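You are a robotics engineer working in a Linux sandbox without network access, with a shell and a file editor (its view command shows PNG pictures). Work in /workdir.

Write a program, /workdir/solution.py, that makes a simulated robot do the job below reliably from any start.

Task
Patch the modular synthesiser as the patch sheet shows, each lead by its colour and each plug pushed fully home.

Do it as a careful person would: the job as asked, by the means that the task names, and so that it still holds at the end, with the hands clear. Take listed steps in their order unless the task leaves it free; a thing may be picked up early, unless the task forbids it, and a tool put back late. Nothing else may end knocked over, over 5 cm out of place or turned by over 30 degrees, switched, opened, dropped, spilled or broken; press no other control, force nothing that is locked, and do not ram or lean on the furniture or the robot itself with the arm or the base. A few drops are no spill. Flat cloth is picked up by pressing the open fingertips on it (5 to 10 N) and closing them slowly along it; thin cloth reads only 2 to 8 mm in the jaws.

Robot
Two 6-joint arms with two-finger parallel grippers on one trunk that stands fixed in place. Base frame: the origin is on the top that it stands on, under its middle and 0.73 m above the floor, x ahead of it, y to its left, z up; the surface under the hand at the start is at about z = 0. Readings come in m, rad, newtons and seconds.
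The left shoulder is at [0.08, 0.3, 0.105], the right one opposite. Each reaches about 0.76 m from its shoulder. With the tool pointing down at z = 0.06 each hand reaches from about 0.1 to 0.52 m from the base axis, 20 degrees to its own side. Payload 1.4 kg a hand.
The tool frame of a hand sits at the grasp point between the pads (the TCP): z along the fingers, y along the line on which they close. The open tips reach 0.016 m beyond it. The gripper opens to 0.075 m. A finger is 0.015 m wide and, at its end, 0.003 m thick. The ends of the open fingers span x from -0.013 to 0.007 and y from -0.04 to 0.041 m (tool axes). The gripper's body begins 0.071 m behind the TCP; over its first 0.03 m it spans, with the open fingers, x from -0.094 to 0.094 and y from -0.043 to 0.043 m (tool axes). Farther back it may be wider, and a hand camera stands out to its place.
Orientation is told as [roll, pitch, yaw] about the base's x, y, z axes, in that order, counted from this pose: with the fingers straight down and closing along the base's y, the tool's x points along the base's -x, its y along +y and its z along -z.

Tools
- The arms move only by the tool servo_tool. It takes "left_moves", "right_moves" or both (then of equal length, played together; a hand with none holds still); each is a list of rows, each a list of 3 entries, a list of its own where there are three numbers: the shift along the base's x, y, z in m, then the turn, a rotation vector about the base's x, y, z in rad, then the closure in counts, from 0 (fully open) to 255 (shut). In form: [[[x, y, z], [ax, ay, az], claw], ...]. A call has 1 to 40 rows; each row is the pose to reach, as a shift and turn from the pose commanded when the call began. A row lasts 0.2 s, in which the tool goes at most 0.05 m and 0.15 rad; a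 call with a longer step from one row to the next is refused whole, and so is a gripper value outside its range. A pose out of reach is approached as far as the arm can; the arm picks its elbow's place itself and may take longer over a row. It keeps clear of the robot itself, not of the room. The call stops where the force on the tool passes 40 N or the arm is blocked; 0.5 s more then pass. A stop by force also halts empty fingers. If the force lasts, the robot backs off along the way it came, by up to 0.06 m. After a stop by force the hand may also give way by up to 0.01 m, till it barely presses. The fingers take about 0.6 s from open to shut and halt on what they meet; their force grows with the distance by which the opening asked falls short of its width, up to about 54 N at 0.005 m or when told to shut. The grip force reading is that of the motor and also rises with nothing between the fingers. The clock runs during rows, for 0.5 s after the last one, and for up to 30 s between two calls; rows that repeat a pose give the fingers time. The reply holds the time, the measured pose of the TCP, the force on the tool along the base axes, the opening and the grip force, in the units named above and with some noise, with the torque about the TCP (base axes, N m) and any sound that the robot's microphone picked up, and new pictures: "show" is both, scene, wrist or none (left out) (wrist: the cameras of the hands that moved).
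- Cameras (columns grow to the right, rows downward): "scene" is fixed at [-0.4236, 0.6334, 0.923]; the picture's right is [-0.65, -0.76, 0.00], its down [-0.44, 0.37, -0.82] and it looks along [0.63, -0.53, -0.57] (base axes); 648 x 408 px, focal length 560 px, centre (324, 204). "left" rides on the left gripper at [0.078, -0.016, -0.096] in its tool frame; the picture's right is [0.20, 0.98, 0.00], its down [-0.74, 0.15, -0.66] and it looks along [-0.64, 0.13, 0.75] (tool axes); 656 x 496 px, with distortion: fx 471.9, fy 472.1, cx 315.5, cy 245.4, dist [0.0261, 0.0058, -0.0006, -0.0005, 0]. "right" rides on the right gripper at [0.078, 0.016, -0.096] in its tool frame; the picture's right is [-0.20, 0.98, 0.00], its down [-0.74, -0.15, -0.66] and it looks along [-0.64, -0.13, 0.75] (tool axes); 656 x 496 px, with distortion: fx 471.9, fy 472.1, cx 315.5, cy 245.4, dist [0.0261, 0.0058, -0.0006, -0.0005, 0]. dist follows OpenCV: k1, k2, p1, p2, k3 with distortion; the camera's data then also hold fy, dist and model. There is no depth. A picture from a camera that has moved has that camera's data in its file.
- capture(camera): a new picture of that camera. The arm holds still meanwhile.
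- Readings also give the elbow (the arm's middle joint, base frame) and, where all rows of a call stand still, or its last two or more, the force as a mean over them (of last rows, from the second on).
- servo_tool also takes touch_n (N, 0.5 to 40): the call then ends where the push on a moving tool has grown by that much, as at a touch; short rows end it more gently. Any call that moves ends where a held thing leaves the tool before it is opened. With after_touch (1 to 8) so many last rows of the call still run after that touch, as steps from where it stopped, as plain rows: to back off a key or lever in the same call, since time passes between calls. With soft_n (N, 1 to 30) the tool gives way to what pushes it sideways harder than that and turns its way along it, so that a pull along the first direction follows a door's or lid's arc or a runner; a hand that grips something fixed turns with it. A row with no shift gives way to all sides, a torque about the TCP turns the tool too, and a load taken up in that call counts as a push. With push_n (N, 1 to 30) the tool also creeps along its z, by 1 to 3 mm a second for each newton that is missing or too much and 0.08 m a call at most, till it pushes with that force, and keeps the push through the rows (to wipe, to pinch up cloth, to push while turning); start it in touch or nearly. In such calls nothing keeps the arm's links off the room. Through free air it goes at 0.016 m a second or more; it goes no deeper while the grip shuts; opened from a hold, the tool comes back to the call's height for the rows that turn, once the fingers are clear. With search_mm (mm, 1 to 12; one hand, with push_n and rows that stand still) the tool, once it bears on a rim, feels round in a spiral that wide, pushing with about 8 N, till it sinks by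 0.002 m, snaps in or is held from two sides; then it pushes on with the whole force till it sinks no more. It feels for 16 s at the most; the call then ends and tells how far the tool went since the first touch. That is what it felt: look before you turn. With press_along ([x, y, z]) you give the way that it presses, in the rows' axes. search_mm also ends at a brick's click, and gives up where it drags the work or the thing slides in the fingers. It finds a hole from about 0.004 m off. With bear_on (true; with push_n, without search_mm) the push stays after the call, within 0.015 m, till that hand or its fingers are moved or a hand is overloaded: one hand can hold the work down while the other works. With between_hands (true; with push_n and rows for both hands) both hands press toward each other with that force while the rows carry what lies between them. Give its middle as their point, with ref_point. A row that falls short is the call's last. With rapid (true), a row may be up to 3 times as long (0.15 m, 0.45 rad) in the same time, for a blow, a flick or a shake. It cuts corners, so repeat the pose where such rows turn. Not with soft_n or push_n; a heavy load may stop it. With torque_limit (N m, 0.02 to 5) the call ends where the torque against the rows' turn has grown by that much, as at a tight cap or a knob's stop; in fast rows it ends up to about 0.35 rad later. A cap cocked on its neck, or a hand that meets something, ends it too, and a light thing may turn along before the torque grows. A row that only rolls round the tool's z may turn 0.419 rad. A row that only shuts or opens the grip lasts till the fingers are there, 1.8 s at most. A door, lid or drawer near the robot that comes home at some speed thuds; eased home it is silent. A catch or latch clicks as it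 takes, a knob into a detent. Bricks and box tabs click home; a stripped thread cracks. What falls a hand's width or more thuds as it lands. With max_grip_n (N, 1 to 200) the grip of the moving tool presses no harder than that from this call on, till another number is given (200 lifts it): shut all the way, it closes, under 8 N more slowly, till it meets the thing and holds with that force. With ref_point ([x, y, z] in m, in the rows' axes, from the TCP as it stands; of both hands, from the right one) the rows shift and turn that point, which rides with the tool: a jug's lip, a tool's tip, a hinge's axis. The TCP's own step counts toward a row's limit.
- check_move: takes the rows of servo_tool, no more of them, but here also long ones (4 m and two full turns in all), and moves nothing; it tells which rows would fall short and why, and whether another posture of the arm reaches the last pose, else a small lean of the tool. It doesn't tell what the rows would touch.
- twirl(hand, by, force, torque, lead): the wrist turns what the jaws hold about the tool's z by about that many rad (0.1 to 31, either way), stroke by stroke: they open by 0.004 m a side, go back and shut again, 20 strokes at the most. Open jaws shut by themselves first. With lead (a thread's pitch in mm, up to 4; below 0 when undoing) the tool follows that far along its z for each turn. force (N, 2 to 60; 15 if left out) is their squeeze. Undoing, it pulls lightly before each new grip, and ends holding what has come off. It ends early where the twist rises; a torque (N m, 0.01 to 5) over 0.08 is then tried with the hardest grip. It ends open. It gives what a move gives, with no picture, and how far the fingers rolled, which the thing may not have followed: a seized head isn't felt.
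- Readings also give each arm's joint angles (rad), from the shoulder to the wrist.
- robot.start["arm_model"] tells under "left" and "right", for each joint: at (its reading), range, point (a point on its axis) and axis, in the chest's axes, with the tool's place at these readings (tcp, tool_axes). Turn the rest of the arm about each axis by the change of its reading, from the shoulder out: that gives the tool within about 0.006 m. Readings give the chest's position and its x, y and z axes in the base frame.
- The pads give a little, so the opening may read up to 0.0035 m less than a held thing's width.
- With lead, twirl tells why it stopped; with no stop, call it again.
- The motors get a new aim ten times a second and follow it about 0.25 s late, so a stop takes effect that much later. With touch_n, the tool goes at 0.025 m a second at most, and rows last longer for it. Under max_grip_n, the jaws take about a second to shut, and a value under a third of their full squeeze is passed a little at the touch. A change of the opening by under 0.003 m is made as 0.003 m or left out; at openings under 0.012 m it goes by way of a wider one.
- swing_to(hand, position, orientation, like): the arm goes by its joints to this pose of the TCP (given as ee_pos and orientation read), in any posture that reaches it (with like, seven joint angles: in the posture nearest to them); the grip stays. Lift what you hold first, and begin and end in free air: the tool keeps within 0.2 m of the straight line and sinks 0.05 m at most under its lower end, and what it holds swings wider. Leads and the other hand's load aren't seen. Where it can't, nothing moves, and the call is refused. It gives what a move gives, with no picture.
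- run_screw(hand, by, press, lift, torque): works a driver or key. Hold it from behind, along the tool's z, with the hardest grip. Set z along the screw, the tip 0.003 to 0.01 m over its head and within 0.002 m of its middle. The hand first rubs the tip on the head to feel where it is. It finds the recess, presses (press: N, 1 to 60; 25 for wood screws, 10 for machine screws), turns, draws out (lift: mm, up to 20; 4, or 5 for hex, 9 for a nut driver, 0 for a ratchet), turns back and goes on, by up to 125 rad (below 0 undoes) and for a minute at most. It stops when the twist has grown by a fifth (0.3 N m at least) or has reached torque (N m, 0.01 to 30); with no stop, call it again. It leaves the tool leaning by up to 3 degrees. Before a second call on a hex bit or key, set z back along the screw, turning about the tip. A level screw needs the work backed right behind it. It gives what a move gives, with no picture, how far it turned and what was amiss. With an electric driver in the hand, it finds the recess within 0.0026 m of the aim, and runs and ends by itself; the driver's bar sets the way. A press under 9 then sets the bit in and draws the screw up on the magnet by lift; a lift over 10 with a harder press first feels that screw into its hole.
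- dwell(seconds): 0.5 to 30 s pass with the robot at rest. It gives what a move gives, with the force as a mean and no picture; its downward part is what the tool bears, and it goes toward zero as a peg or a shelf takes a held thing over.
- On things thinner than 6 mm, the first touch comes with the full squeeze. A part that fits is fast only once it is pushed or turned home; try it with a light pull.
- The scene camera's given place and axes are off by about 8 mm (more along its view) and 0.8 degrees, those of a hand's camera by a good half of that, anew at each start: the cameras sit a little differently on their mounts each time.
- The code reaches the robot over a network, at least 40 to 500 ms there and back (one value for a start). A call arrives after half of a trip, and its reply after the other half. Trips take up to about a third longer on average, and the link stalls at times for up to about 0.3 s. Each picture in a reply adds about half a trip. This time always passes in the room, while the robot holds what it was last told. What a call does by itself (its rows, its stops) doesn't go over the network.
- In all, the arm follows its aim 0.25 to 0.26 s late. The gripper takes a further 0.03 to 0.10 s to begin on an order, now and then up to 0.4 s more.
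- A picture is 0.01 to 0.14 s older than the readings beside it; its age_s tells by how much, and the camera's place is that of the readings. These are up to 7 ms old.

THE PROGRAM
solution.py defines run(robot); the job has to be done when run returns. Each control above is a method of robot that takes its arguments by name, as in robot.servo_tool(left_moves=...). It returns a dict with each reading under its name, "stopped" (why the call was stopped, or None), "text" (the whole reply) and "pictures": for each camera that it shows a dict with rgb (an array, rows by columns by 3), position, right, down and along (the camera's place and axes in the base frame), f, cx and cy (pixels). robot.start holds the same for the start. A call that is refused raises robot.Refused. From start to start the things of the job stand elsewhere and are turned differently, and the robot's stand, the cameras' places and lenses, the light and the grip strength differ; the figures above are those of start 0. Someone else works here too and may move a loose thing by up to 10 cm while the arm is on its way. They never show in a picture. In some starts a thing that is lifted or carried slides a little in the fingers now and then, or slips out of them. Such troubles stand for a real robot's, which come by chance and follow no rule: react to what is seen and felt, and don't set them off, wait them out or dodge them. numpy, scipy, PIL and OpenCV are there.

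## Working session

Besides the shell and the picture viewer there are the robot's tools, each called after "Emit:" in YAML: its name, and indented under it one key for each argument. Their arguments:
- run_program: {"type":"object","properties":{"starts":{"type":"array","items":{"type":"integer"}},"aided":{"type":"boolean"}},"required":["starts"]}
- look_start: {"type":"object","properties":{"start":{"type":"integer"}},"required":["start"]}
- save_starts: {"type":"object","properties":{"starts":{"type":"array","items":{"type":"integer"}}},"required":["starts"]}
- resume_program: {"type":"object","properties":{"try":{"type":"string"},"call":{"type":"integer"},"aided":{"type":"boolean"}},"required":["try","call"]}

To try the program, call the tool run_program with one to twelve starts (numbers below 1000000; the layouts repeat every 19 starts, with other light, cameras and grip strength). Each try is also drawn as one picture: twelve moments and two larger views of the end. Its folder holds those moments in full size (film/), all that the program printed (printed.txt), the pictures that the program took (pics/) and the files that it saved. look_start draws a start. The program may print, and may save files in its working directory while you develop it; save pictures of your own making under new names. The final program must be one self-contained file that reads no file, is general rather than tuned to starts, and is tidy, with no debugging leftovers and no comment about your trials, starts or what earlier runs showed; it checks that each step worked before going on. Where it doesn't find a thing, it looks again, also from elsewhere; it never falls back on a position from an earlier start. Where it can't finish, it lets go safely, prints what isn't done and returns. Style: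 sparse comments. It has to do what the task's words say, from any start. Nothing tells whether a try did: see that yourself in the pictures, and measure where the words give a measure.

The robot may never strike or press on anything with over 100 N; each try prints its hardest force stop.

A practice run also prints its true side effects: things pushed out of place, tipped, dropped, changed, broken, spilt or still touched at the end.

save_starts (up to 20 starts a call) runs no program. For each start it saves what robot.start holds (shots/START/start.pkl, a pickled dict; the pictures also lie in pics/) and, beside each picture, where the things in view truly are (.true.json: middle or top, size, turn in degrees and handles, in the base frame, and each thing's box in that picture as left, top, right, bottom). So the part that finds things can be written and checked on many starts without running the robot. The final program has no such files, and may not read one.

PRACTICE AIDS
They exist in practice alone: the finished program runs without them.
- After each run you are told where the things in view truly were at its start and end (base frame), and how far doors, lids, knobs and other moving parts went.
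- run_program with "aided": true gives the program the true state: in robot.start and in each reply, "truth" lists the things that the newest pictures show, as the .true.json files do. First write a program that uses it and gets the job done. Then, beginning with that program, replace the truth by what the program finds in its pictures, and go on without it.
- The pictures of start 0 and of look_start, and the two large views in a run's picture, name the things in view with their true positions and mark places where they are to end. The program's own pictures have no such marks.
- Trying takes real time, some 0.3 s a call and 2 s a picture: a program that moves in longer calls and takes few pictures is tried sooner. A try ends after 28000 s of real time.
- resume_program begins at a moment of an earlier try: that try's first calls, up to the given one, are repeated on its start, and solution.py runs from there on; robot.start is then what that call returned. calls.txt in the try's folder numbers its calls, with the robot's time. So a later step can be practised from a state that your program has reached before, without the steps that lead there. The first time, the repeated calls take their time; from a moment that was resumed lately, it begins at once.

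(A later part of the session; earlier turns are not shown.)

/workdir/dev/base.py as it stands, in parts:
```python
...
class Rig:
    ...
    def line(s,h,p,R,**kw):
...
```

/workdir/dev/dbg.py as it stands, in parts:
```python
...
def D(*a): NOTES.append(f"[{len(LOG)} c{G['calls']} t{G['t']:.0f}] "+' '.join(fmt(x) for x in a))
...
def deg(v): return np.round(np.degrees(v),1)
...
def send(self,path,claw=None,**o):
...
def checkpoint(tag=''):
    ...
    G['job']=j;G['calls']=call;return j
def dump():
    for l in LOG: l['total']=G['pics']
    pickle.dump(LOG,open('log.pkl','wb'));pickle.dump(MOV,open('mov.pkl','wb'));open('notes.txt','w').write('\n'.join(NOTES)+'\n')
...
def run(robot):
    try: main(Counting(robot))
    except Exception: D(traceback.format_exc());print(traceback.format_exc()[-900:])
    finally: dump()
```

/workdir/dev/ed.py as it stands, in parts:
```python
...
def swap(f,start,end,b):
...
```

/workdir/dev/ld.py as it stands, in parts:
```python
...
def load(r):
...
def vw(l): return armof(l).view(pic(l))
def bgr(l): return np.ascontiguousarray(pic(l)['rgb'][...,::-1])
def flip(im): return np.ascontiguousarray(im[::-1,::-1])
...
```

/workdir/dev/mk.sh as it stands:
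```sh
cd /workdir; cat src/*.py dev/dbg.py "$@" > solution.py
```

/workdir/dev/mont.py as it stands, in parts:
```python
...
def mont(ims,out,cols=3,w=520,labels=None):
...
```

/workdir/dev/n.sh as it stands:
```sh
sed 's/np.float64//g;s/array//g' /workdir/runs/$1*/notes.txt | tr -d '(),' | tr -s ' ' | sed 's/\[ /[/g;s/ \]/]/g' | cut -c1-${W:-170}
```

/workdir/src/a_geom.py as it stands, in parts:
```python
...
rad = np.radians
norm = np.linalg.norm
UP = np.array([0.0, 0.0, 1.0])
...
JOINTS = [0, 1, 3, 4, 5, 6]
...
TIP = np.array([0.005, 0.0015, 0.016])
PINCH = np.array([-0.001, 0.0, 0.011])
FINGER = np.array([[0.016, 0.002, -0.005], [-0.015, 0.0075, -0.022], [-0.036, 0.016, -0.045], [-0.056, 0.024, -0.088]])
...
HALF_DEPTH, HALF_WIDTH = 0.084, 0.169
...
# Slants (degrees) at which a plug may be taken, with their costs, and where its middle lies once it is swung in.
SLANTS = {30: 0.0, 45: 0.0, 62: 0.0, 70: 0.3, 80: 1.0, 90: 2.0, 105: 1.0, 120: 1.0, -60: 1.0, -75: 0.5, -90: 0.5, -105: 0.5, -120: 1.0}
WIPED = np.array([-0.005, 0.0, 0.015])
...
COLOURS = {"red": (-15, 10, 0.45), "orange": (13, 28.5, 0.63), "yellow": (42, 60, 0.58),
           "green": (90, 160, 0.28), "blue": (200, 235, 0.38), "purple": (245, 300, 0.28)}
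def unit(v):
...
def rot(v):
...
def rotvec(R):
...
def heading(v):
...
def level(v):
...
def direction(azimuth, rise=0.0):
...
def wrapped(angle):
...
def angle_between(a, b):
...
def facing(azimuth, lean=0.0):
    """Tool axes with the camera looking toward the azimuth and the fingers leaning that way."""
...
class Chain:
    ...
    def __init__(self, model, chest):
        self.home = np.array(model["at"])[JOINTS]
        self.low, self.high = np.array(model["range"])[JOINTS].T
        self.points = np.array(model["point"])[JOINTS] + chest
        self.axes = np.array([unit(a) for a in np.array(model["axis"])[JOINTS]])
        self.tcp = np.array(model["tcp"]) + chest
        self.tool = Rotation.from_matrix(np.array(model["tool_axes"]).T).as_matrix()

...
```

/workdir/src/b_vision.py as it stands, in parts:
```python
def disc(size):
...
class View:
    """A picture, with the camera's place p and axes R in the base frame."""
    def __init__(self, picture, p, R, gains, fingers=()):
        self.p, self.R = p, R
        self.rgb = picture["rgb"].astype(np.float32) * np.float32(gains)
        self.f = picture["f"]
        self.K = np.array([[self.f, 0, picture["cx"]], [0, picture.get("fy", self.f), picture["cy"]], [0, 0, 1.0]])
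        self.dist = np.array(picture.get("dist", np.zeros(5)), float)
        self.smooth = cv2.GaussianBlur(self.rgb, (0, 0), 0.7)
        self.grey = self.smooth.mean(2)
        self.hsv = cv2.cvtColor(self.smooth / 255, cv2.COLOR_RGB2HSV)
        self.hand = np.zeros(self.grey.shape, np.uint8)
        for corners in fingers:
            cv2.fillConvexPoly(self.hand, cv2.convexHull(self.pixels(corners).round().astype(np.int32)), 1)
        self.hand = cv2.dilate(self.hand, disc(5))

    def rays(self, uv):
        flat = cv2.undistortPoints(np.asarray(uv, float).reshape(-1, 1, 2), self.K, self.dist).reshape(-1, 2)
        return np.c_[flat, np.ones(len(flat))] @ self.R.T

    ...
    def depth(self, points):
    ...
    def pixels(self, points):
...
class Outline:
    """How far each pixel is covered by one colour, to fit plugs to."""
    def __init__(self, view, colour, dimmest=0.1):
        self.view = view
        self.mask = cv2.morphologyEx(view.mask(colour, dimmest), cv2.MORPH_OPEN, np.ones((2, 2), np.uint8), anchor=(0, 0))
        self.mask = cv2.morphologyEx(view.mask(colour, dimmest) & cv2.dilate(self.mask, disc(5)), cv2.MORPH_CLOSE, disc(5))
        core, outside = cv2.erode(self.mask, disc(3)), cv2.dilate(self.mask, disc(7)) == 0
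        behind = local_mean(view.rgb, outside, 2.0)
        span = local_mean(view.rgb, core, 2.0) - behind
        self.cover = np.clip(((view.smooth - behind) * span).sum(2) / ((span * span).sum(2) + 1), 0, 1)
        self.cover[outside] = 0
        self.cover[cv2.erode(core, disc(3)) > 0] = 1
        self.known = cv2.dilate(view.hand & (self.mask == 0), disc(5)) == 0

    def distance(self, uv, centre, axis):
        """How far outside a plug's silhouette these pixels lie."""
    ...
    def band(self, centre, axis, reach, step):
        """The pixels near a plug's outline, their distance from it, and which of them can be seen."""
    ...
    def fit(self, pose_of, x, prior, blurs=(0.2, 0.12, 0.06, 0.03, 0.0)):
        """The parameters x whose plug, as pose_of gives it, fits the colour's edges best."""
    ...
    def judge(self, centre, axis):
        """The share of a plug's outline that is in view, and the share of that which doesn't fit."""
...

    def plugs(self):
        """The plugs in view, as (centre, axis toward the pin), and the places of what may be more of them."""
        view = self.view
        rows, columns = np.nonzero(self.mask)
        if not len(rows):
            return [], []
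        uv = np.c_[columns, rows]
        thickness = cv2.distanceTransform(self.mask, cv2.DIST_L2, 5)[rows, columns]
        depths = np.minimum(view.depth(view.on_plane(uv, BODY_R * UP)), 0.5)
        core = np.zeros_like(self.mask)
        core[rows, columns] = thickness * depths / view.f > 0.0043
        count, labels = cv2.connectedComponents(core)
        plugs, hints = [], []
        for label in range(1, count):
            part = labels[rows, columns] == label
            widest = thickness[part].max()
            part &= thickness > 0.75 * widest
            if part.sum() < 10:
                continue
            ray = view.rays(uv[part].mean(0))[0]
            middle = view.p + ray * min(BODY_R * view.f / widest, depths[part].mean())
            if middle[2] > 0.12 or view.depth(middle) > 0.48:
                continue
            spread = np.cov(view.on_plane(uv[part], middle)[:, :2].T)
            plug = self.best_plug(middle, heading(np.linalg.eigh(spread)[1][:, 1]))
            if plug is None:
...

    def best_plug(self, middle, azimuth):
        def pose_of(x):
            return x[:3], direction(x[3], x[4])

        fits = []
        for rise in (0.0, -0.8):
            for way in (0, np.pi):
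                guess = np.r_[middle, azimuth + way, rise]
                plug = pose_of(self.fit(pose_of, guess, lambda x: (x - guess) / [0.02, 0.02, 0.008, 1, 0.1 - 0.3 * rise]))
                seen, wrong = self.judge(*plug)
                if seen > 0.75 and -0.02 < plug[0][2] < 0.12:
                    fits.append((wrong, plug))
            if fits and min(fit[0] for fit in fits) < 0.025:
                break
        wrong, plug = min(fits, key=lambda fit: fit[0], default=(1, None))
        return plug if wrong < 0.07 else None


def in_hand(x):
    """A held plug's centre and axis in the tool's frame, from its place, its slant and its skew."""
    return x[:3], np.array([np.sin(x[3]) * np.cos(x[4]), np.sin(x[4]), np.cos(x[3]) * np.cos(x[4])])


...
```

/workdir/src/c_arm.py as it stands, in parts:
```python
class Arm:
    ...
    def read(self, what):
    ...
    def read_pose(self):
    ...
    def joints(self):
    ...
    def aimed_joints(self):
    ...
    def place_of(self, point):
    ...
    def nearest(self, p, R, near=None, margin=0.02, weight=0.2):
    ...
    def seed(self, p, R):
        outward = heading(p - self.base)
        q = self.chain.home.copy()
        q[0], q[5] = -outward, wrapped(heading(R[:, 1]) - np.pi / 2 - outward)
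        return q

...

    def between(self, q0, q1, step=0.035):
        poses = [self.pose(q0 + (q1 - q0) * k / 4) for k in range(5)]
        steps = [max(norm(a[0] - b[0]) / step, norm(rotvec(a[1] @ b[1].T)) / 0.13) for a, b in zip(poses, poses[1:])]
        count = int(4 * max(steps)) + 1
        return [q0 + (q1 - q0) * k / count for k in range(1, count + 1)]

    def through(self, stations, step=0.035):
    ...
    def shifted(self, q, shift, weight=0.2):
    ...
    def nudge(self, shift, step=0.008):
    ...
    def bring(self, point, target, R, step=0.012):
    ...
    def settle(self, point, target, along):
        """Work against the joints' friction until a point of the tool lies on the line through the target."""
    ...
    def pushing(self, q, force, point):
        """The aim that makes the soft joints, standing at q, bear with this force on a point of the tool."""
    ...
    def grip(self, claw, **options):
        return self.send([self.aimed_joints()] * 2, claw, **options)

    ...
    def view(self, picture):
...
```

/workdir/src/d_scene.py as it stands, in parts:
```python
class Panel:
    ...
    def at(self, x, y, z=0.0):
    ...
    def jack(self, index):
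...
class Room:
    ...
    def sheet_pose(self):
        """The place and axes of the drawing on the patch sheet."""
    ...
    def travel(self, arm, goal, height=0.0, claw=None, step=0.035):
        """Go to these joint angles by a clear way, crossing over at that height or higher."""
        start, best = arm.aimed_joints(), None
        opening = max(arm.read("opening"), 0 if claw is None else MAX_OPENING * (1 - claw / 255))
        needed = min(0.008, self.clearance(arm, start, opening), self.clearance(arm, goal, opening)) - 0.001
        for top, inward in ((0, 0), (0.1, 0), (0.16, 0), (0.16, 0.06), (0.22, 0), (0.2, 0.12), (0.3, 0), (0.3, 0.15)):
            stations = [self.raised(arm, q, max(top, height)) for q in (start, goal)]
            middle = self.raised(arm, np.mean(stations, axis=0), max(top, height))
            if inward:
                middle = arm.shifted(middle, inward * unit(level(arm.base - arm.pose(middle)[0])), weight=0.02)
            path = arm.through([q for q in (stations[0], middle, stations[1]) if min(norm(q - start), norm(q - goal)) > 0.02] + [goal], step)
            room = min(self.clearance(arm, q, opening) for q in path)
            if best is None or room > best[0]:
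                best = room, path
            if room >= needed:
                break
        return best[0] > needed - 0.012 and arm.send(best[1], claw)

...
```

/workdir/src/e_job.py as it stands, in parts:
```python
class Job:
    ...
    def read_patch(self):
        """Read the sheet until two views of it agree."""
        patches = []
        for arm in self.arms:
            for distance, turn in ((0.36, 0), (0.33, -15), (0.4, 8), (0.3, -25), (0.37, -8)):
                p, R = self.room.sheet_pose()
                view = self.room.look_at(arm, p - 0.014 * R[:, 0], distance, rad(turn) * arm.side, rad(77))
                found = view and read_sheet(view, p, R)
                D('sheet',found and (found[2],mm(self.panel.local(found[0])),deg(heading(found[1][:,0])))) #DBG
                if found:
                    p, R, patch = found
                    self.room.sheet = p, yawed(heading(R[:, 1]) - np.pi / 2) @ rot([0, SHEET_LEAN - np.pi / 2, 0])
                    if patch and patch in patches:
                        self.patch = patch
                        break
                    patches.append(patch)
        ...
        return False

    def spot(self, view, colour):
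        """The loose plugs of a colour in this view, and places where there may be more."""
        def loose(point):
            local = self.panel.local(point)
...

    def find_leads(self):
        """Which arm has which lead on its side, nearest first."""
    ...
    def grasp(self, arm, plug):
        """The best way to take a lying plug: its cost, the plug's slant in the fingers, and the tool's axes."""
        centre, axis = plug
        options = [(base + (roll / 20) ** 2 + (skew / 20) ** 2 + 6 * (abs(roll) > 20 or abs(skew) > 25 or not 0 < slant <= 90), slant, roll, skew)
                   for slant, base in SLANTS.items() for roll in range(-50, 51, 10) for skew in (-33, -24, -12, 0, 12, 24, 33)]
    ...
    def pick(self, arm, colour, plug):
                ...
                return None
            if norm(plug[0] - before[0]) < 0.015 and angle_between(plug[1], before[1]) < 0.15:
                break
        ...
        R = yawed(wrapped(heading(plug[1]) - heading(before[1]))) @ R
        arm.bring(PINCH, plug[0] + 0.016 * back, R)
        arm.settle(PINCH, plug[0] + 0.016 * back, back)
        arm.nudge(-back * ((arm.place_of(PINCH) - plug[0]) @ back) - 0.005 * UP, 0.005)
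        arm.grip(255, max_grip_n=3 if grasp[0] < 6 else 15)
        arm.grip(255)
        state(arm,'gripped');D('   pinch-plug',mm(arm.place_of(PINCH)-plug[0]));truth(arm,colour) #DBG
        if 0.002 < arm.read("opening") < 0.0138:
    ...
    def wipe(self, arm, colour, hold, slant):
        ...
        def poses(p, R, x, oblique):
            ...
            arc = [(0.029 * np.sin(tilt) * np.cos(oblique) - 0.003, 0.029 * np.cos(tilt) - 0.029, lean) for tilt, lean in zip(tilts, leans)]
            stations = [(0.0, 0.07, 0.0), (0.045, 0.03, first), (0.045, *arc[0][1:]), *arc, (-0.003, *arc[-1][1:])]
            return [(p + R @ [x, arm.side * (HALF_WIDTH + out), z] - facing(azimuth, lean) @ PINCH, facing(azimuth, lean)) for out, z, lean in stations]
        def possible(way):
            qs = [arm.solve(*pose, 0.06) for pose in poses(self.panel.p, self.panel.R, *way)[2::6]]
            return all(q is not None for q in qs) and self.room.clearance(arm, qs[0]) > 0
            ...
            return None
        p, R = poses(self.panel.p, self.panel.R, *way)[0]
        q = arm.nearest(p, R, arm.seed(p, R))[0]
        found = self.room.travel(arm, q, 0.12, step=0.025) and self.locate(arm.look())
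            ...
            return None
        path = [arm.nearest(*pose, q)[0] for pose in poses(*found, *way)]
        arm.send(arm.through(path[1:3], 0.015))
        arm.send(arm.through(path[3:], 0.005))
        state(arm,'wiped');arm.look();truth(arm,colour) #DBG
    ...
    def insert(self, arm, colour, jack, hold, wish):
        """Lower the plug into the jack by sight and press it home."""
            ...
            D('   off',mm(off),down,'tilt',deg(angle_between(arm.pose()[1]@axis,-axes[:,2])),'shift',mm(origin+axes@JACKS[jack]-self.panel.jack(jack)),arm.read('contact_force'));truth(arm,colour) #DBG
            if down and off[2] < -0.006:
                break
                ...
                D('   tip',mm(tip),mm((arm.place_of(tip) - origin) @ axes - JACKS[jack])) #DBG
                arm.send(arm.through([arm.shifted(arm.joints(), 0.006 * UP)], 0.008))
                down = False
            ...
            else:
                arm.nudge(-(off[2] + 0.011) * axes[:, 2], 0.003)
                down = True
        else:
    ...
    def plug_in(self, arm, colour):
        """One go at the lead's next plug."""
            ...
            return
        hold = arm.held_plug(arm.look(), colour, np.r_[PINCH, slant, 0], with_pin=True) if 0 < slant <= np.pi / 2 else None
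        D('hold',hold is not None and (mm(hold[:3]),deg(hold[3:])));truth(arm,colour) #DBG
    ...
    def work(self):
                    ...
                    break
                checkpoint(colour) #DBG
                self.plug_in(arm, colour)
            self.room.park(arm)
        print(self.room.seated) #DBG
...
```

```bash
cd /workdir; python3 - <<'E'
import sys;sys.path.insert(0,'dev');from ed import *
sub('a','''        self.low, self.high = np.array(model["range"])[JOINTS].T
''','''        self.low, self.high = np.array(model["range"])[JOINTS].T
        self.high[3] -= rad(4)
''')
sub('a','PINCH = np.array([-0.001, 0.0, 0.011])','PINCH = np.array([-0.003, 0.0, 0.012])')
sub('a','{30: 0.0, 45: 0.0, 62: 0.0, 70: 0.3, 80: 1.0, 90: 2.0, 105','{20: 0.0, 32: 0.0, 44: 0.0, 56: 0.0, 64: 0.4, 72: 1.5, 90: 0.5, 105')
sub('c','''        q[0], q[5] = -outward, wrapped(heading(R[:, 1]) - np.pi / 2 - outward)''','''        q[[0, 5]] = np.sign(self.chain.axes[[0, 5], 2]) * [outward, wrapped(heading(R[:, 1]) - np.pi / 2 - outward)]''')
sub('c','''    def between(self''','''    def trim(self):
        """At rest in free air: draw the remembered aim, which drifts, toward where the arm is."""
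        (aim, aimed), (p, R) = self.aim, self.read_pose()
        self.aim = aim + np.clip(0.25 * (p - aim), -0.001, 0.001), rot(np.clip(0.25 * rotvec(R @ aimed.T), -0.004, 0.004)) @ aimed

    def between(self''')
sub('d','''        return best[0] > needed - 0.012 and arm.send(best[1], claw)''','''        if best[0] < needed - 0.012 or not arm.send(best[1], claw):
            D('TRAVEL FAILED',best[0],needed) #DBG
            return False
        arm.trim()
        return True''')
sub('b','''    def plugs(self):
        """The plugs in view, as (centre, axis toward the pin), and the places of what may be more of them."""''','''    def plugs(self, ignored):
        """The plugs in view, as (centre, axis toward the pin), and the places of what may be more of them."""''')
sub('b','''cv2.connectedComponents(core)''','''cv2.connectedComponents(core & (ignored == 0))''')
sub('b','''            if part.sum() < 10:''','''            if part.sum() < 10 or view.hsv[rows[part], columns[part], 1].mean() < self.saturation + 0.04:''')
sub('b','''        self.view = view
''','''        self.view, self.saturation = view, COLOURS[colour][2]
''')
swap('b','''        self.hand = np.zeros(self.grey.shape''','    def rays','''        self.hand = cv2.dilate(self.silhouettes(fingers), disc(5))

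    def silhouettes(self, solids):
        mask = np.zeros(self.grey.shape, np.uint8)
        for points in solids:
            uv = self.pixels(points[self.depth(points) > 0.015])
            if len(uv) > 2:
                cv2.fillConvexPoly(mask, cv2.convexHull(uv.round().astype(np.int32)), 1)
        return mask

''')
swap('e','''        def loose(point):''','    def find_leads','''        p, R = self.room.sheet_pose()
        page = np.mgrid[-0.165:0.12:20j, -0.2:0.2:20j, 0:1].reshape(3, -1).T @ R.T + p
        post = np.mgrid[-0.012:0.012:2j, -0.012:0.012:2j, 0:0.034:2j].reshape(3, -1).T
        return Outline(view, colour).plugs(view.silhouettes([page] + [self.panel.jack(jack) + post for jack in self.room.seated if jack in self.patch[colour]]))

''')
sub('b','''        return plug if wrong < 0.07 else None''','''        if wrong > 0.07:
            return None
        return plug if abs(plug[1][2]) > 0.3 else (plug[0], unit(level(plug[1])))''')
sub('e','not 0 < slant <= 90), slant','not 0 < slant < 80), slant')
sub('e','if 0 < slant <= np.pi / 2 else','if 0 < slant < rad(80) else')
sub('e','''        arm.bring(PINCH, plug[0] + 0.016 * back, R)
        arm.settle(PINCH, plug[0] + 0.016 * back, back)
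        arm.nudge(-back * ((arm.place_of(PINCH) - plug[0]) @ back) - 0.005 * UP, 0.005)
        arm.grip(255, max_grip_n=3 if grasp[0] < 6 else 15)
        arm.grip(255)
''','''        arm.bring(PINCH, plug[0] + 0.016 * UP, R)
        arm.settle(PINCH, plug[0], UP)
        arm.nudge((plug[0][2] - arm.place_of(PINCH)[2] - 0.008) * UP, 0.006)
        arm.grip(255, max_grip_n=8 if grasp[0] < 6 else 20)
''')
sub('e','angle_between(plug[1], before[1]) < 0.15','abs(wrapped(heading(plug[1]) - heading(before[1]))) < 0.15')
sub('c','''        return self.send([self.aimed_joints()] * 2, claw, **options)''','''        return self.send([self.aimed_joints()] * (4 if claw == 255 else 2), claw, **options)''')
sub('e','[(0.0, 0.07, 0.0), (0.045, 0.03, first),','[(0.045, 0.04, first),')
sub('e','*way)[2::6]]','*way)[1::6]]')
sub('e','''        p, R = poses(self.panel.p, self.panel.R, *way)[0]
''','''        p, R = self.panel.at(0.01, arm.side * HALF_WIDTH, 0.11), self.panel.R @ facing(rad(25) * arm.side)
''')
sub('e','path[1:3], 0.015','path[:2], 0.025')
sub('e','path[3:], 0.005','path[2:], 0.007')
sub('e','arm.nearest(*pose, q)[0] for','arm.nearest(*pose, arm.seed(*pose))[0] for')
sub('e','down and off[2] < -0.006','down and off[2] < -0.004')
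sub('e','arm.joints(), 0.006 * UP)], 0.008','arm.joints(), 0.012 * UP)], 0.008')
sub('e','''                arm.nudge(-(off[2] + 0.011) * axes[:, 2], 0.003)
''','''                q = arm.shifted(arm.aimed_joints(), -(off[2] + 0.009) * axes[:, 2])
                arm.send(arm.through([q, arm.pushing(q, -5 * axes[:, 2], tip)], 0.004))
''')
sub('e','''                checkpoint(colour) #DBG
                self.plug_in(arm, colour)
''','''                checkpoint(colour);n=len(self.room.seated) #DBG
                self.plug_in(arm, colour)
                failed(n==len(self.room.seated)) #DBG
''')
sub('dev/dbg.py','def dump():','''G.update(fails=0,maxfails=3,t0=time.time())
def failed(f):
    G['fails']+=f;D('FAIL' if f else 'OK','real',time.time()-G['t0'],'cpu',time.process_time())
    if G['fails']>=G['maxfails']: raise StopIteration
def dump():''')
sub('dev/dbg.py','    except Exception:','    except StopIteration: print("gave up",G["job"].room.seated)\n    except Exception:')
E
sh dev/mk.sh
```

```text
(no output)
```

Emit:
run_program:
  starts: [9,1]
  aided: true

```text
start 9: the program ran to its end; ended at 263 s after 154 calls; force stops 0; side effects: none; picture: runs/019_start9/film.png
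truly, at the start (base frame, m): red patch lead middle [0.552, 0.393, 0.003]; red patch plug middle [0.518, 0.302, 0.006], turned 159.0 degrees; red patch plug middle [0.557, 0.287, 0.006], turned 159.0 degrees; yellow patch lead middle [0.597, -0.347, 0.003]; yellow patch plug middle [0.603, -0.245, 0.006], turned 165.0 degrees; yellow patch plug middle [0.644, -0.256, 0.006], turned 165.0 degrees; blue patch lead middle [0.524, -0.392, 0.003]; blue patch plug middle [0.502, -0.292, 0.006], turned -179.0 degrees; blue patch plug middle [0.544, -0.292, 0.006], turned -179.0 degrees; green patch lead middle [0.424, 0.384, 0.003]; green patch plug middle [0.429, 0.282, 0.006], turned -166.0 degrees; green patch plug middle [0.469, 0.292, 0.006], turned -166.0 degrees; orange patch lead middle [0.418, -0.353, 0.003]; orange patch plug middle [0.426, -0.251, 0.006], turned 164.0 degrees; orange patch plug middle [0.466, -0.262, 0.006], turned 164.0 degrees; purple patch lead middle [0.6, 0.46, 0.003]
truly, at the end (base frame, m): red patch lead middle [0.552, 0.393, 0.003]; red patch plug middle [0.518, 0.302, 0.006], turned 159.0 degrees; red patch plug middle [0.557, 0.287, 0.006], turned 159.0 degrees; yellow patch lead middle [0.597, -0.347, 0.003]; yellow patch plug middle [0.603, -0.245, 0.006], turned 165.0 degrees; yellow patch plug middle [0.644, -0.256, 0.006], turned 165.0 degrees; blue patch lead middle [0.396, -0.293, 0.01]; blue patch plug middle [0.295, -0.293, 0.006], turned -107.0 degrees; blue patch plug middle [0.303, -0.267, 0.008], turned -78.0 degrees; green patch lead middle [0.293, -0.052, 0.087]; green patch plug middle [0.302, -0.102, 0.063], turned 113.0 degrees; green patch plug middle [0.295, 0.053, 0.063], turned 119.0 degrees; orange patch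 lead middle [0.418, -0.353, 0.003]; orange patch plug middle [0.426, -0.251, 0.006], turned 164.0 degrees; orange patch plug middle [0.466, -0.262, 0.006], turned 163.0 degrees; purple patch lead middle [0.6, 0.46, 0.003]
truly, parts that move: cooler swing button slides from 0 (shut) to 1 (open) mm: -0 at the start, -0 to -0 on the way, -0 at the end; cooler cool button slides from 0 (shut) to 1 (open) mm: -0 at the start, -0 to -0 on the way, -0 at the end
gave up {6: 'green', 14: 'green'}

start 1: the program ran to its end; ended at 290 s after 196 calls; force stops 0; side effects: synth green lead is still touched; picture: runs/019_start1/film.png
truly, at the start (base frame, m): red patch lead middle [0.497, 0.434, 0.003]; red patch plug middle [0.48, 0.333, 0.006], turned -178.0 degrees; red patch plug middle [0.522, 0.334, 0.006], turned -178.0 degrees; yellow patch lead middle [0.597, -0.288, 0.003]; blue patch lead middle [0.523, -0.294, 0.003]; blue patch plug middle [0.479, -0.201, 0.006], turned -166.0 degrees; blue patch plug middle [0.52, -0.191, 0.006], turned -166.0 degrees; green patch lead middle [0.362, 0.477, 0.003]; green patch plug middle [0.377, 0.376, 0.006], turned -160.0 degrees; green patch plug middle [0.416, 0.39, 0.006], turned -160.0 degrees; orange patch lead middle [0.428, -0.337, 0.003]; orange patch plug middle [0.385, -0.244, 0.006], turned -167.0 degrees; orange patch plug middle [0.426, -0.235, 0.006], turned -167.0 degrees; purple patch lead middle [0.596, 0.453, 0.003]; purple patch plug middle [0.557, 0.359, 0.006], turned 169.0 degrees; purple patch plug middle [0.598, 0.351, 0.006], turned 169.0 degrees
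truly, at the end (base frame, m): red patch lead middle [0.497, 0.434, 0.003]; red patch plug middle [0.48, 0.333, 0.006], turned -178.0 degrees; red patch plug middle [0.522, 0.334, 0.006], turned -178.0 degrees; yellow patch lead middle [0.597, -0.288, 0.003]; yellow patch plug middle [0.566, -0.191, 0.006], turned -174.0 degrees; yellow patch plug middle [0.608, -0.187, 0.006], turned -174.0 degrees; blue patch lead middle [0.523, -0.294, 0.003]; blue patch plug middle [0.479, -0.201, 0.006], turned -166.0 degrees; blue patch plug middle [0.52, -0.191, 0.006], turned -166.0 degrees; green patch lead middle [0.276, 0.212, 0.073]; green patch plug middle [0.256, 0.332, 0.012], turned -117.0 degrees; orange patch lead middle [0.428, -0.337, 0.003]; orange patch plug middle [0.385, -0.244, 0.006], turned -167.0 degrees; orange patch plug middle [0.426, -0.235, 0.006], turned -167.0 degrees; purple patch lead middle [0.596, 0.453, 0.003]; purple patch plug middle [0.557, 0.359, 0.006], turned 169.0 degrees
gave up {6: 'green'}
```

```bash
cd /workdir; for s in 9 1; do sh dev/n.sh 019_start$s | tail -n +16 | grep -v "true\|^ \[\|  off\| off " | cut -c1-150; done
```

```text
[20 c45 t73] CHECKPOINT 45 green
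[21 c47 t75] find green [452.8 294.3 11.8] True [[418.5 283.4 6.] -69.8 0.0 [458.8 293.6 5.7] -68.9 0.0] []
[22 c49 t80] hover green cost 0 56 [0.56 0. -0.83] [457.8 294.3 3.5] [-1.1 0.7 -2.2] -77.2 0.0
[22 c52 t87] gripped p=[458.4 299. 16.2] z=[0.14 -0.55 -0.82] F=[-2.5 0.3 4.1] open=0.011 gf=17.2
[22 c52 t87] pinch-plug [1.7 0.4 1.1]
[23 c54 t89] hold [-2.7 0.3 14.] [50.4 0.7]
[24 c56 t94] wipe 0.0 0.08726646259971647 50.4 26
[25 c58 t98] found [-0.9 2.4 -2.3]
[25 c60 t104] wiped p=[288.9 211.4 53.4] z=[-0.01 0.09 -1.] F=[-2. 7.6 -0.9] open=0.011 gf=17.2
[27 c63 t107] hold [-2.1 0.2 13.4] [53.1 0.4]
[28 c65 t109] insert green 6 az 30.3 [-2.1 0.2 13.5] [54.1 0.3] tip [19.7 0.4 29.3]
[33 c76 t125] press 14 p=[272.7 44.8 72.7] z=[0.69 0.39 -0.61] F=[-0.2 2.3 11.9] open=0.0106 gf=52.3
[34 c78 t127] said ['heard: snap']
[34 c78 t127] press 20 p=[271.5 43.3 67.4] z=[0.68 0.39 -0.62] F=[0.9 -0.1 18.7] open=0.0106 gf=52.0
[36 c83 t133] OK real 154.1 cpu 13.12
[36 c83 t133] CHECKPOINT 83 green
[37 c85 t138] find green [257.4 293.5 0.] True [[236.4 229.5 20.2] 148.2 0.0] [[421.8 125.2 6.]]
[38 c87 t141] hover green cost 1.75 72 [0.3 -0.17 -0.94] [234.7 226.8 18.9] [-1.7 -2.7 -1.4] 147.0 0.0
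[38 c90 t148] gripped p=[237.2 236. 35.6] z=[-0.34 0.05 -0.94] F=[0.5 3.6 9.3] open=0.0 gf=16.0
[38 c90 t148] pinch-plug [0.7 8.2 4.6]
[38 c92 t152] FAIL real 175.6 cpu 14.15
[38 c92 t152] CHECKPOINT 92 green
[39 c94 t154] find green [236.4 229.5 20.2] True [[234.2 230.7 16.5] 153.5 0.0] []
[40 c96 t157] hover green cost 1.75 72 [0.3 -0.17 -0.94] [230.6 231.9 16.2] [-3.6 1.1 -0.3] 153.8 0.0
[40 c101 t166] gripped p=[229.9 236. 31.8] z=[-0.35 -0.01 -0.94] F=[0.1 2.6 10.] open=0.0 gf=16.1
[40 c101 t166] pinch-plug [-2.4 2.7 3.4]
[40 c103 t169] FAIL real 197 cpu 14.94
[40 c103 t169] CHECKPOINT 103 green
[41 c105 t171] find green [234.2 230.7 16.5] True [[233.8 230.1 14.5] 155.3 0.0] []
[42 c107 t174] hover green cost 2.09 64 [0.43 -0.17 -0.89] [230. 231.3 14.6] [-3.8 1.2 0.1] 156.9 0.0
[42 c110 t181] gripped p=[232.4 232.7 24.1] z=[-0.44 -0.18 -0.88] F=[-0.3 0.1 3.9] open=0.0118 gf=5.0
[42 c110 t181] pinch-plug [-0.2 -0.8 -2.3]
[43 c112 t183] hold [2.4 0.7 20.3] [73.3 -0.6]
[43 c112 t183] wipe 0.0 0.08726646259971647 73.3 26
[44 c114 t186] found [-0.2 1.9 -1.9]
[44 c116 t192] wiped p=[288.9 200.8 56.5] z=[-0.01 0.06 -1.] F=[0. 3.2 2.] open=0.0118 gf=5.2
[46 c119 t195] hold [-3.2 0.7 25.4] [33.8 0.8]
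[47 c121 t197] insert green 14 az 10.5 [-3.6 0.8 26.1] [33.7 0.8] tip [11.4 1.2 48.5]
[50 c128 t212] press 14 p=[271.3 -108.9 86.3] z=[0.53 0.08 -0.84] F=[0. 0.3 12.] open=0.0106 gf=51.9
[51 c130 t214] said ['heard: snap']
[51 c130 t214] press 20 p=[270.4 -108.9 79.9] z=[0.52 0.08 -0.85] F=[1. -1.4 16.5] open=0.0106 gf=52.4
[53 c135 t221] OK real 289.7 cpu 18.12
[53 c136 t226] CHECKPOINT 136 blue
[54 c138 t229] find blue [532.9 -301.6 -1.7] True [[490. -298.7 1.6] 87.1 0.0 [532.2 -297.9 0.2] 86.3 0.0] []
[55 c140 t234] hover blue cost 0 56 [0.56 0. -0.83] [529. -298.9 2.4] [-3.2 -1.1 2.1] 90.7 0.0
[55 c144 t242] gripped p=[530.1 -302.7 11.8] z=[0.01 0.57 -0.82] F=[3. -1.8 3.2] open=0.011 gf=19.0
[55 c144 t242] pinch-plug [1.2 0.6 -2.1]
[56 c146 t244] hold [-1.5 -0.2 14.] [51.7 -0.3]
[57 c148 t250] wipe 0.0 0.08726646259971647 51.7 26
[58 c150 t253] found None
[58 c150 t253] hold False
[58 c152 t259] laid 0.3 180
[58 c154 t263] FAIL real 339.7 cpu 19.81
[17 c36 t54] sheet {'red': [0 5] 'yellow': [3 7] 'purple': [4 11] 'green': [6 14] 'blue': [8 10] 'orange': [12 13]} [276.3 -30.5 106.6] 5.2
[21 c47 t78] CHECKPOINT 47 green
[22 c49 t80] find green [384.1 405.9 11.4] True [[347.5 389.3 11.4] -68.9 0.0 [384.9 404.8 12.4] -70.7 0.0] []
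[23 c51 t84] hover green cost 0 56 [0.56 0. -0.83] [385.4 406.3 9.] [0.5 1.4 -3.4] -67.4 0.0
[23 c55 t92] gripped p=[384.2 410.3 20.9] z=[0.22 -0.52 -0.83] F=[-2.8 0.2 4.] open=0.011 gf=22.3
[23 c55 t92] pinch-plug [0.5 0. 0.3]
[23 c56 t94] said ['the left forearm leant on something up to 10 N']
[24 c57 t94] hold [-1.4 0.4 13.5] [53.3 0.2]
[24 c58 t96] said stopped in row 4 left hand: the arm was blocked forearm on something outside; the commanded pose is now the measured one ['the left 
[25 c59 t96] wipe 0.0 0.08726646259971647 53.3 26
[25 c60 t100] said ['the left forearm leant on something up to 7 N']
[26 c61 t100] found [-2.1 -2.1 -0.8]
[26 c63 t106] wiped p=[221.2 291.8 55.1] z=[0. 0.11 -0.99] F=[0.6 7.2 -2.] open=0.011 gf=21.8
[28 c66 t109] hold [-1.4 0.4 13.6] [53.1 0.2]
[29 c68 t111] insert green 6 az 20.3 [-1.1 0.3 13.1] [53.8 0.2] tip [20.7 0.4 29.]
[33 c76 t122] tip [22.8 -0.1 24.7] [-3.8 -2.4 -0.]
[38 c86 t132] tip [21. 0.3 28.4] [4.9 2. 0.]
[44 c98 t144] tip [23.3 -0.2 23.7] [-5. -2.3 -0.]
[50 c110 t156] tip [21.2 0.3 27.9] [6.8 0.4 0.]
[55 c120 t167] tip [20.1 0.5 30.3] [2.9 -1.7 0.]
[59 c131 t182] laid 0.3 180
[59 c133 t186] FAIL real 260.4 cpu 19.77
[59 c133 t186] CHECKPOINT 133 green
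[60 c135 t187] find green [231.2 409.1 0.] True [[233. 405.5 9.5] -159.2 0.0 [292.8 358.3 9.9] -101.6 0.0] []
[61 c137 t191] hover green cost 0 56 [0.56 0. -0.83] [293.9 358.6 10.6] [1.1 0.2 0.7] -97.2 0.0
[61 c141 t199] gripped p=[294.3 362. 22.2] z=[-0.07 -0.56 -0.83] F=[-0.7 0.6 2.6] open=0.0115 gf=7.3
[61 c141 t199] pinch-plug [-0.1 -0.8 -0.]
[62 c143 t201] hold [-4.4 0.6 13.5] [50.3 1.]
[62 c144 t203] said stopped in row 5 left hand: the arm was blocked; the commanded pose is now the measured one ['the left forearm leant on something 
[63 c145 t203] wipe 0.0 0.08726646259971647 50.3 26
[64 c147 t206] found [-1.6 -2.3 -0.4]
[64 c149 t213] wiped p=[222.8 284.1 56.7] z=[-0. 0.08 -1.] F=[1.1 0.7 1.7] open=0.0115 gf=8.5
[66 c152 t215] hold [-6.5 0.5 14.] [38.5 -0.2]
[67 c154 t217] insert green 6 az 39.8 [-6.5 0.4 13.9] [38.2 -0.2] tip [10.2 0.3 35.1]
[71 c163 t230] press 14 p=[208.8 126.5 75.7] z=[0.46 0.39 -0.8] F=[0.4 1.7 11.] open=0.0108 gf=57.9
[72 c165 t232] said ['heard: snap']
[72 c165 t232] press 20 p=[208.3 125.4 70.6] z=[0.46 0.39 -0.8] F=[0.1 0.2 16.2] open=0.0108 gf=58.0
[74 c170 t238] OK real 349.3 cpu 23.37
[74 c170 t238] CHECKPOINT 170 green
[75 c172 t242] find green [230. 377.2 0.] True [[214.1 294.1 32.9] 117.7 0.0] []
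[76 c174 t246] hover green cost 3.94 72 [0.29 -0.34 -0.89] [213.6 292.4 31.7] [-0.5 -1.7 -1.1] 100.7 0.0
[77 c176 t252] hover green cost 6.5 -105 [0.26 0. -0.97] [216.1 291.4 29.2] [2.5 -1. -2.6] 102.1 -52.0
[77 c179 t258] gripped p=[215.1 293. 32.3] z=[0.06 -0.25 -0.97] F=[2.1 -1.2 0.7] open=0.0113 gf=18.4
[77 c179 t258] pinch-plug [-0.9 1.3 -9.3]
[77 c180 t260] hold False
[77 c182 t265] laid 0.25 100
[77 c184 t269] FAIL real 378.7 cpu 24.94
[77 c184 t269] CHECKPOINT 184 green
[78 c186 t273] find green [231. 358.2 0.] True [[230.5 338.6 20.] 128.4 0.0] []
[79 c188 t276] hover green cost 2.5 72 [0.29 -0.34 -0.89] [229.1 340.1 21.5] [-1.4 1.5 1.5] 110.9 0.0
[80 c190 t279] hover green cost 1.86 72 [0.31 0. -0.95] [229.3 341.1 18.8] [0.2 1. -2.7] 119.3 0.0
[80 c194 t287] gripped p=[221.9 339.5 44.2] z=[-0.22 0.23 -0.95] F=[-2.5 -1.8 25.3] open=0.0 gf=44.8
[80 c194 t287] pinch-plug [-8.2 -1. 13.1]
[80 c196 t290] FAIL real 407.2 cpu 26.16
```

```bash
cd /workdir; cat > dev/lm.py <<'E'
exec(open('/workdir/dev/ld.py').read())
A=sys.argv[1:];cols=int(A.pop()) if len(A)%2 else 4;ims=[];tags=[]
for r,sel in zip(A[::2],A[1::2]):
    L=load(r)
    idx=[i for i,l in enumerate(L) if l['tag'].split(' ')[0] in sel.split(',')] if sel[0].isalpha() else [i for i in eval('np.r_['+sel+']') if i<len(L)]
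    ims+=[bgr(L[i]) if L[i]['cam']=='scene' else flip(bgr(L[i])) for i in idx];tags+=[f"{i} {L[i]['cam']} {L[i]['tag']}" for i in idx]
mont(ims,'/workdir/pics/z.png',cols,min(656,1600//cols),tags)
E
python3 dev/lm.py 019_start9 35,36,37,41,42,49,52,57 019_start1 22,24,73,74,75,76,78,79 4
```

```text
(no output)
```

View /workdir/pics/z.png

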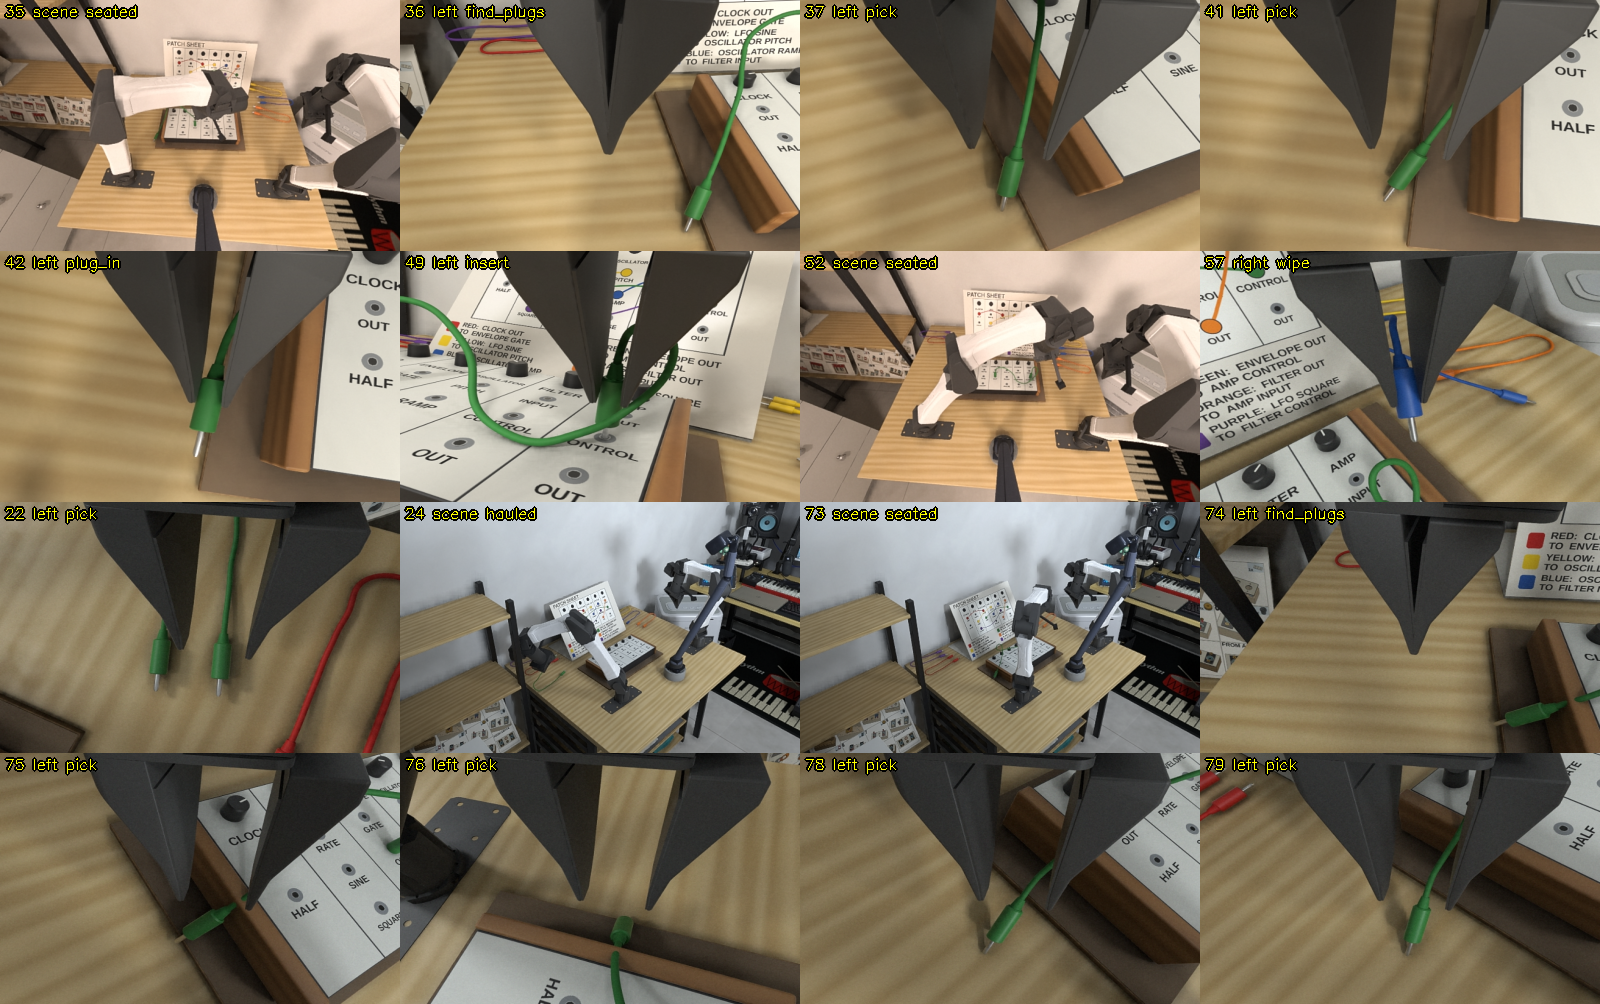

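```bash
cd /workdir; cat > dev/t20.py <<'E'
exec(open('/workdir/dev/ld.py').read())
ims=[]
for s in range(19):
    st=pickle.load(open(f'shots/{s}/start.pkl','rb'));p=st['pictures']['scene']
    v=View(p,np.array(p['position']),np.c_[p['right'],p['down'],p['along']],np.ones(3))
    x,y=np.mgrid[0.85:-0.25:-0.005,0.8:-0.8:-0.005];uv=v.pixels(np.dstack([x,y,0*x])).astype(np.float32)
    im=cv2.remap(p['rgb'][...,::-1],uv,None,cv2.INTER_LINEAR)
    for Y in(-0.5,0,0.5): cv2.line(im,(int((0.8-Y)/.005),0),(int((0.8-Y)/.005),300),(255,0,0))
    for X in(0,0.5): cv2.line(im,(0,int((0.85-X)/.005)),(400,int((0.85-X)/.005)),(255,0,0))
    ims.append(im)
ims.append(ims[-1]*0)
cv2.imwrite('pics/z.png',np.vstack([np.hstack(ims[i:i+5]) for i in range(0,20,5)]))
E
python3 dev/t20.py
```

```text
(no output)
```

View /workdir/pics/z.png

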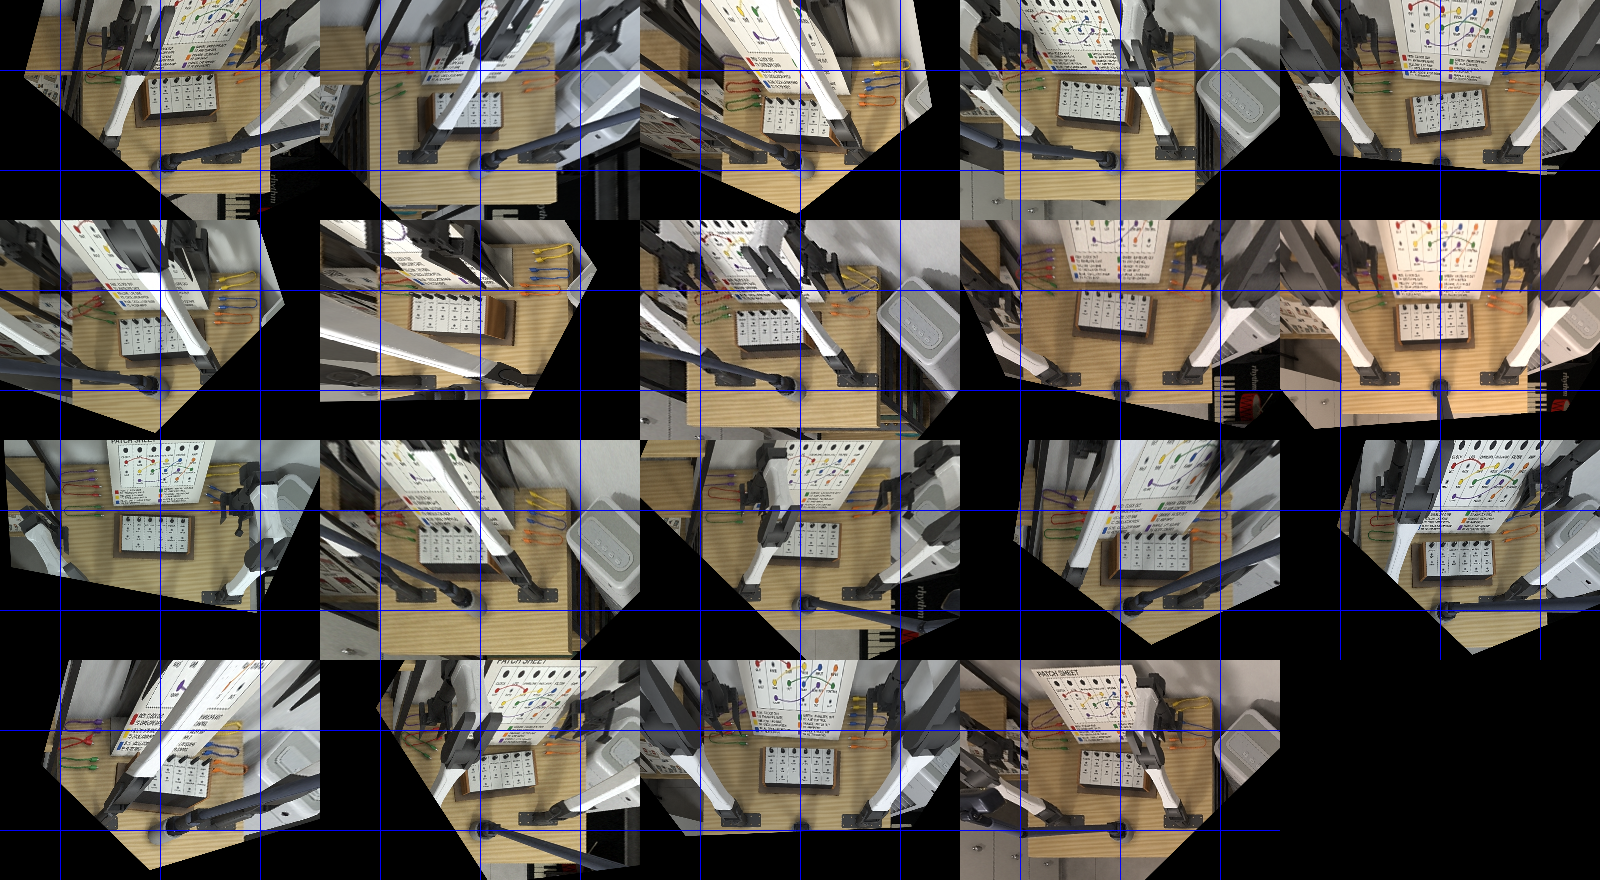

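```bash
cd /workdir; python3 - <<'E'
import sys;sys.path.insert(0,'dev');from ed import *
swap('b','    def best_plug','def in_hand','''    def misfit(self, uv, centre, axis):
        model = 0.5 - 0.5 * np.tanh(self.distance(uv, centre, axis) / 1.4)
        return ((model - self.cover[uv[:, 1], uv[:, 0]]) ** 2).sum()

    def best_plug(self, middle, azimuth):
        def pose_of(x):
            return x[:3], direction(x[3], x[4])

        sight = unit(middle - self.view.p)
        across = unit(direction(azimuth) - sight * (direction(azimuth) @ sight))
        fits = []
        for turn in rad([25, -25, 155, -155]):
            axis = across * np.cos(turn) + sight * np.sin(turn)
            guess = np.r_[middle, heading(axis), np.arcsin(axis[2])]
            plug = pose_of(self.fit(pose_of, guess, lambda x: (x - guess) / [0.02, 0.02, 0.01, 1, 0.4]))
            seen, wrong = self.judge(*plug)
            if seen > 0.75 and wrong < 0.07 and -0.02 < plug[0][2] < 0.12:
                fits.append(plug)
        if not fits:
            return None
        uv, _, seen = self.band(*fits[0], 6, 1)
        self.dbg=[(round(self.misfit(uv[seen], *plug)),round(np.degrees(np.arcsin(plug[1][2])))) for plug in fits] #DBG
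        return min(fits, key=lambda plug: self.misfit(uv[seen], *plug))


''')
E
cat > dev/t21.py <<'E'
exec(open('/workdir/dev/ld.py').read())
for r in sys.argv[1:]:
  L=load(r)
  for i,l in enumerate(L):
    if l['tag'] not in('pick','find_plugs'):continue
    v=vw(l);T=[t for t in l['truth'] if 'plug' in t['name'] and t['tilt']>8]
    if not T: continue
    t=min(T,key=lambda t:norm(np.array(t['centre'])-l['pose'][0]));c=np.array(t['centre']);col=t['name'].split()[0]
    ign=np.ones(v.grey.shape,np.uint8);cv2.circle(ign,tuple(v.pixels(c).astype(int).tolist()),int(0.045*v.f/v.depth(c)),0,-1)
    o=Outline(v,col);t0=time.time();P,H=o.plugs(ign);P=sorted(P,key=lambda p:norm(p[0]-c))
    print(r[-1],i,l['tag'][:4],col[0],'d%.2f'%v.depth(c),'true z',int(c[2]*1000),'rise',t['tilt']-90,'|',P and (round(P[0][0][2]*1000),round(deg(np.arcsin(P[0][1][2]))),round((deg(heading(P[0][1]))-t['yaw']+180)%180-90)),getattr(o,'dbg',None),'%.1fs'%(time.time()-t0))
E
python3 dev/t21.py 019_start9 019_start1 | tr -d '(),'
```

```text
9 20 find g d0.23 true z 6 rise 0 | 6 -17 9 [14 -15 16 11] 0.5s
9 21 pick g d0.17 true z 6 rise 0 | 3 -15 -1 [31 -15 45 14] 0.4s
9 36 find g d0.22 true z 14 rise -32 | 18 -49 12 [13 -49 16 -11] 0.3s
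9 37 pick g d0.18 true z 14 rise -32 | 17 -37 11 [22 -37 44 5] 0.3s
9 38 find g d0.25 true z 12 rise -25 | 15 -14 8 [14 -54 10 -14] 0.3s
9 39 pick g d0.17 true z 12 rise -25 | 14 -34 11 [19 -34 40 5] 0.3s
9 40 find g d0.25 true z 11 rise -23 | 13 -14 6 [16 -55 12 -13] 0.3s
9 41 pick g d0.17 true z 11 rise -23 | 13 -30 8 [20 -30 42 11] 0.3s
9 53 find b d0.21 true z 6 rise 0 | 2 -11 -5 [8 -10 10 17] 0.6s
9 54 pick b d0.17 true z 6 rise 0 | 4 16 -2 [14 -13 13 16] 0.3s
1 21 find g d0.23 true z 6 rise 0 | 10 -21 13 [16 -21 19 8] 0.6s
1 22 pick g d0.19 true z 6 rise 0 | 9 -16 2 [18 -16 21 15] 0.6s
1 59 find g d0.25 true z 7 rise -4 | 9 -5 2 [12 -16 12 6] 0.5s
1 60 pick g d0.19 true z 7 rise -4 | 10 31 18 [24 31] 0.3s
1 74 find g d0.22 true z 24 rise -50 | 32 -56 -2 [18 -56 26 -2] 0.3s
1 75 pick g d0.20 true z 24 rise -50 | 34 -55 4 [13 -55 39 9] 0.3s
1 76 pick g d0.18 true z 24 rise -50 | 29 -52 3 [23 -52 69 77] 0.3s
1 77 find g d0.25 true z 14 rise -33 | 18 -38 -76 [15 -38 22 -3] 0.3s
1 78 pick g d0.19 true z 14 rise -33 | 19 -37 -71 [24 -37 48 0] 0.3s
1 79 pick g d0.20 true z 14 rise -33 | 16 -33 -72 [27 -33 52 3] 0.3s
```

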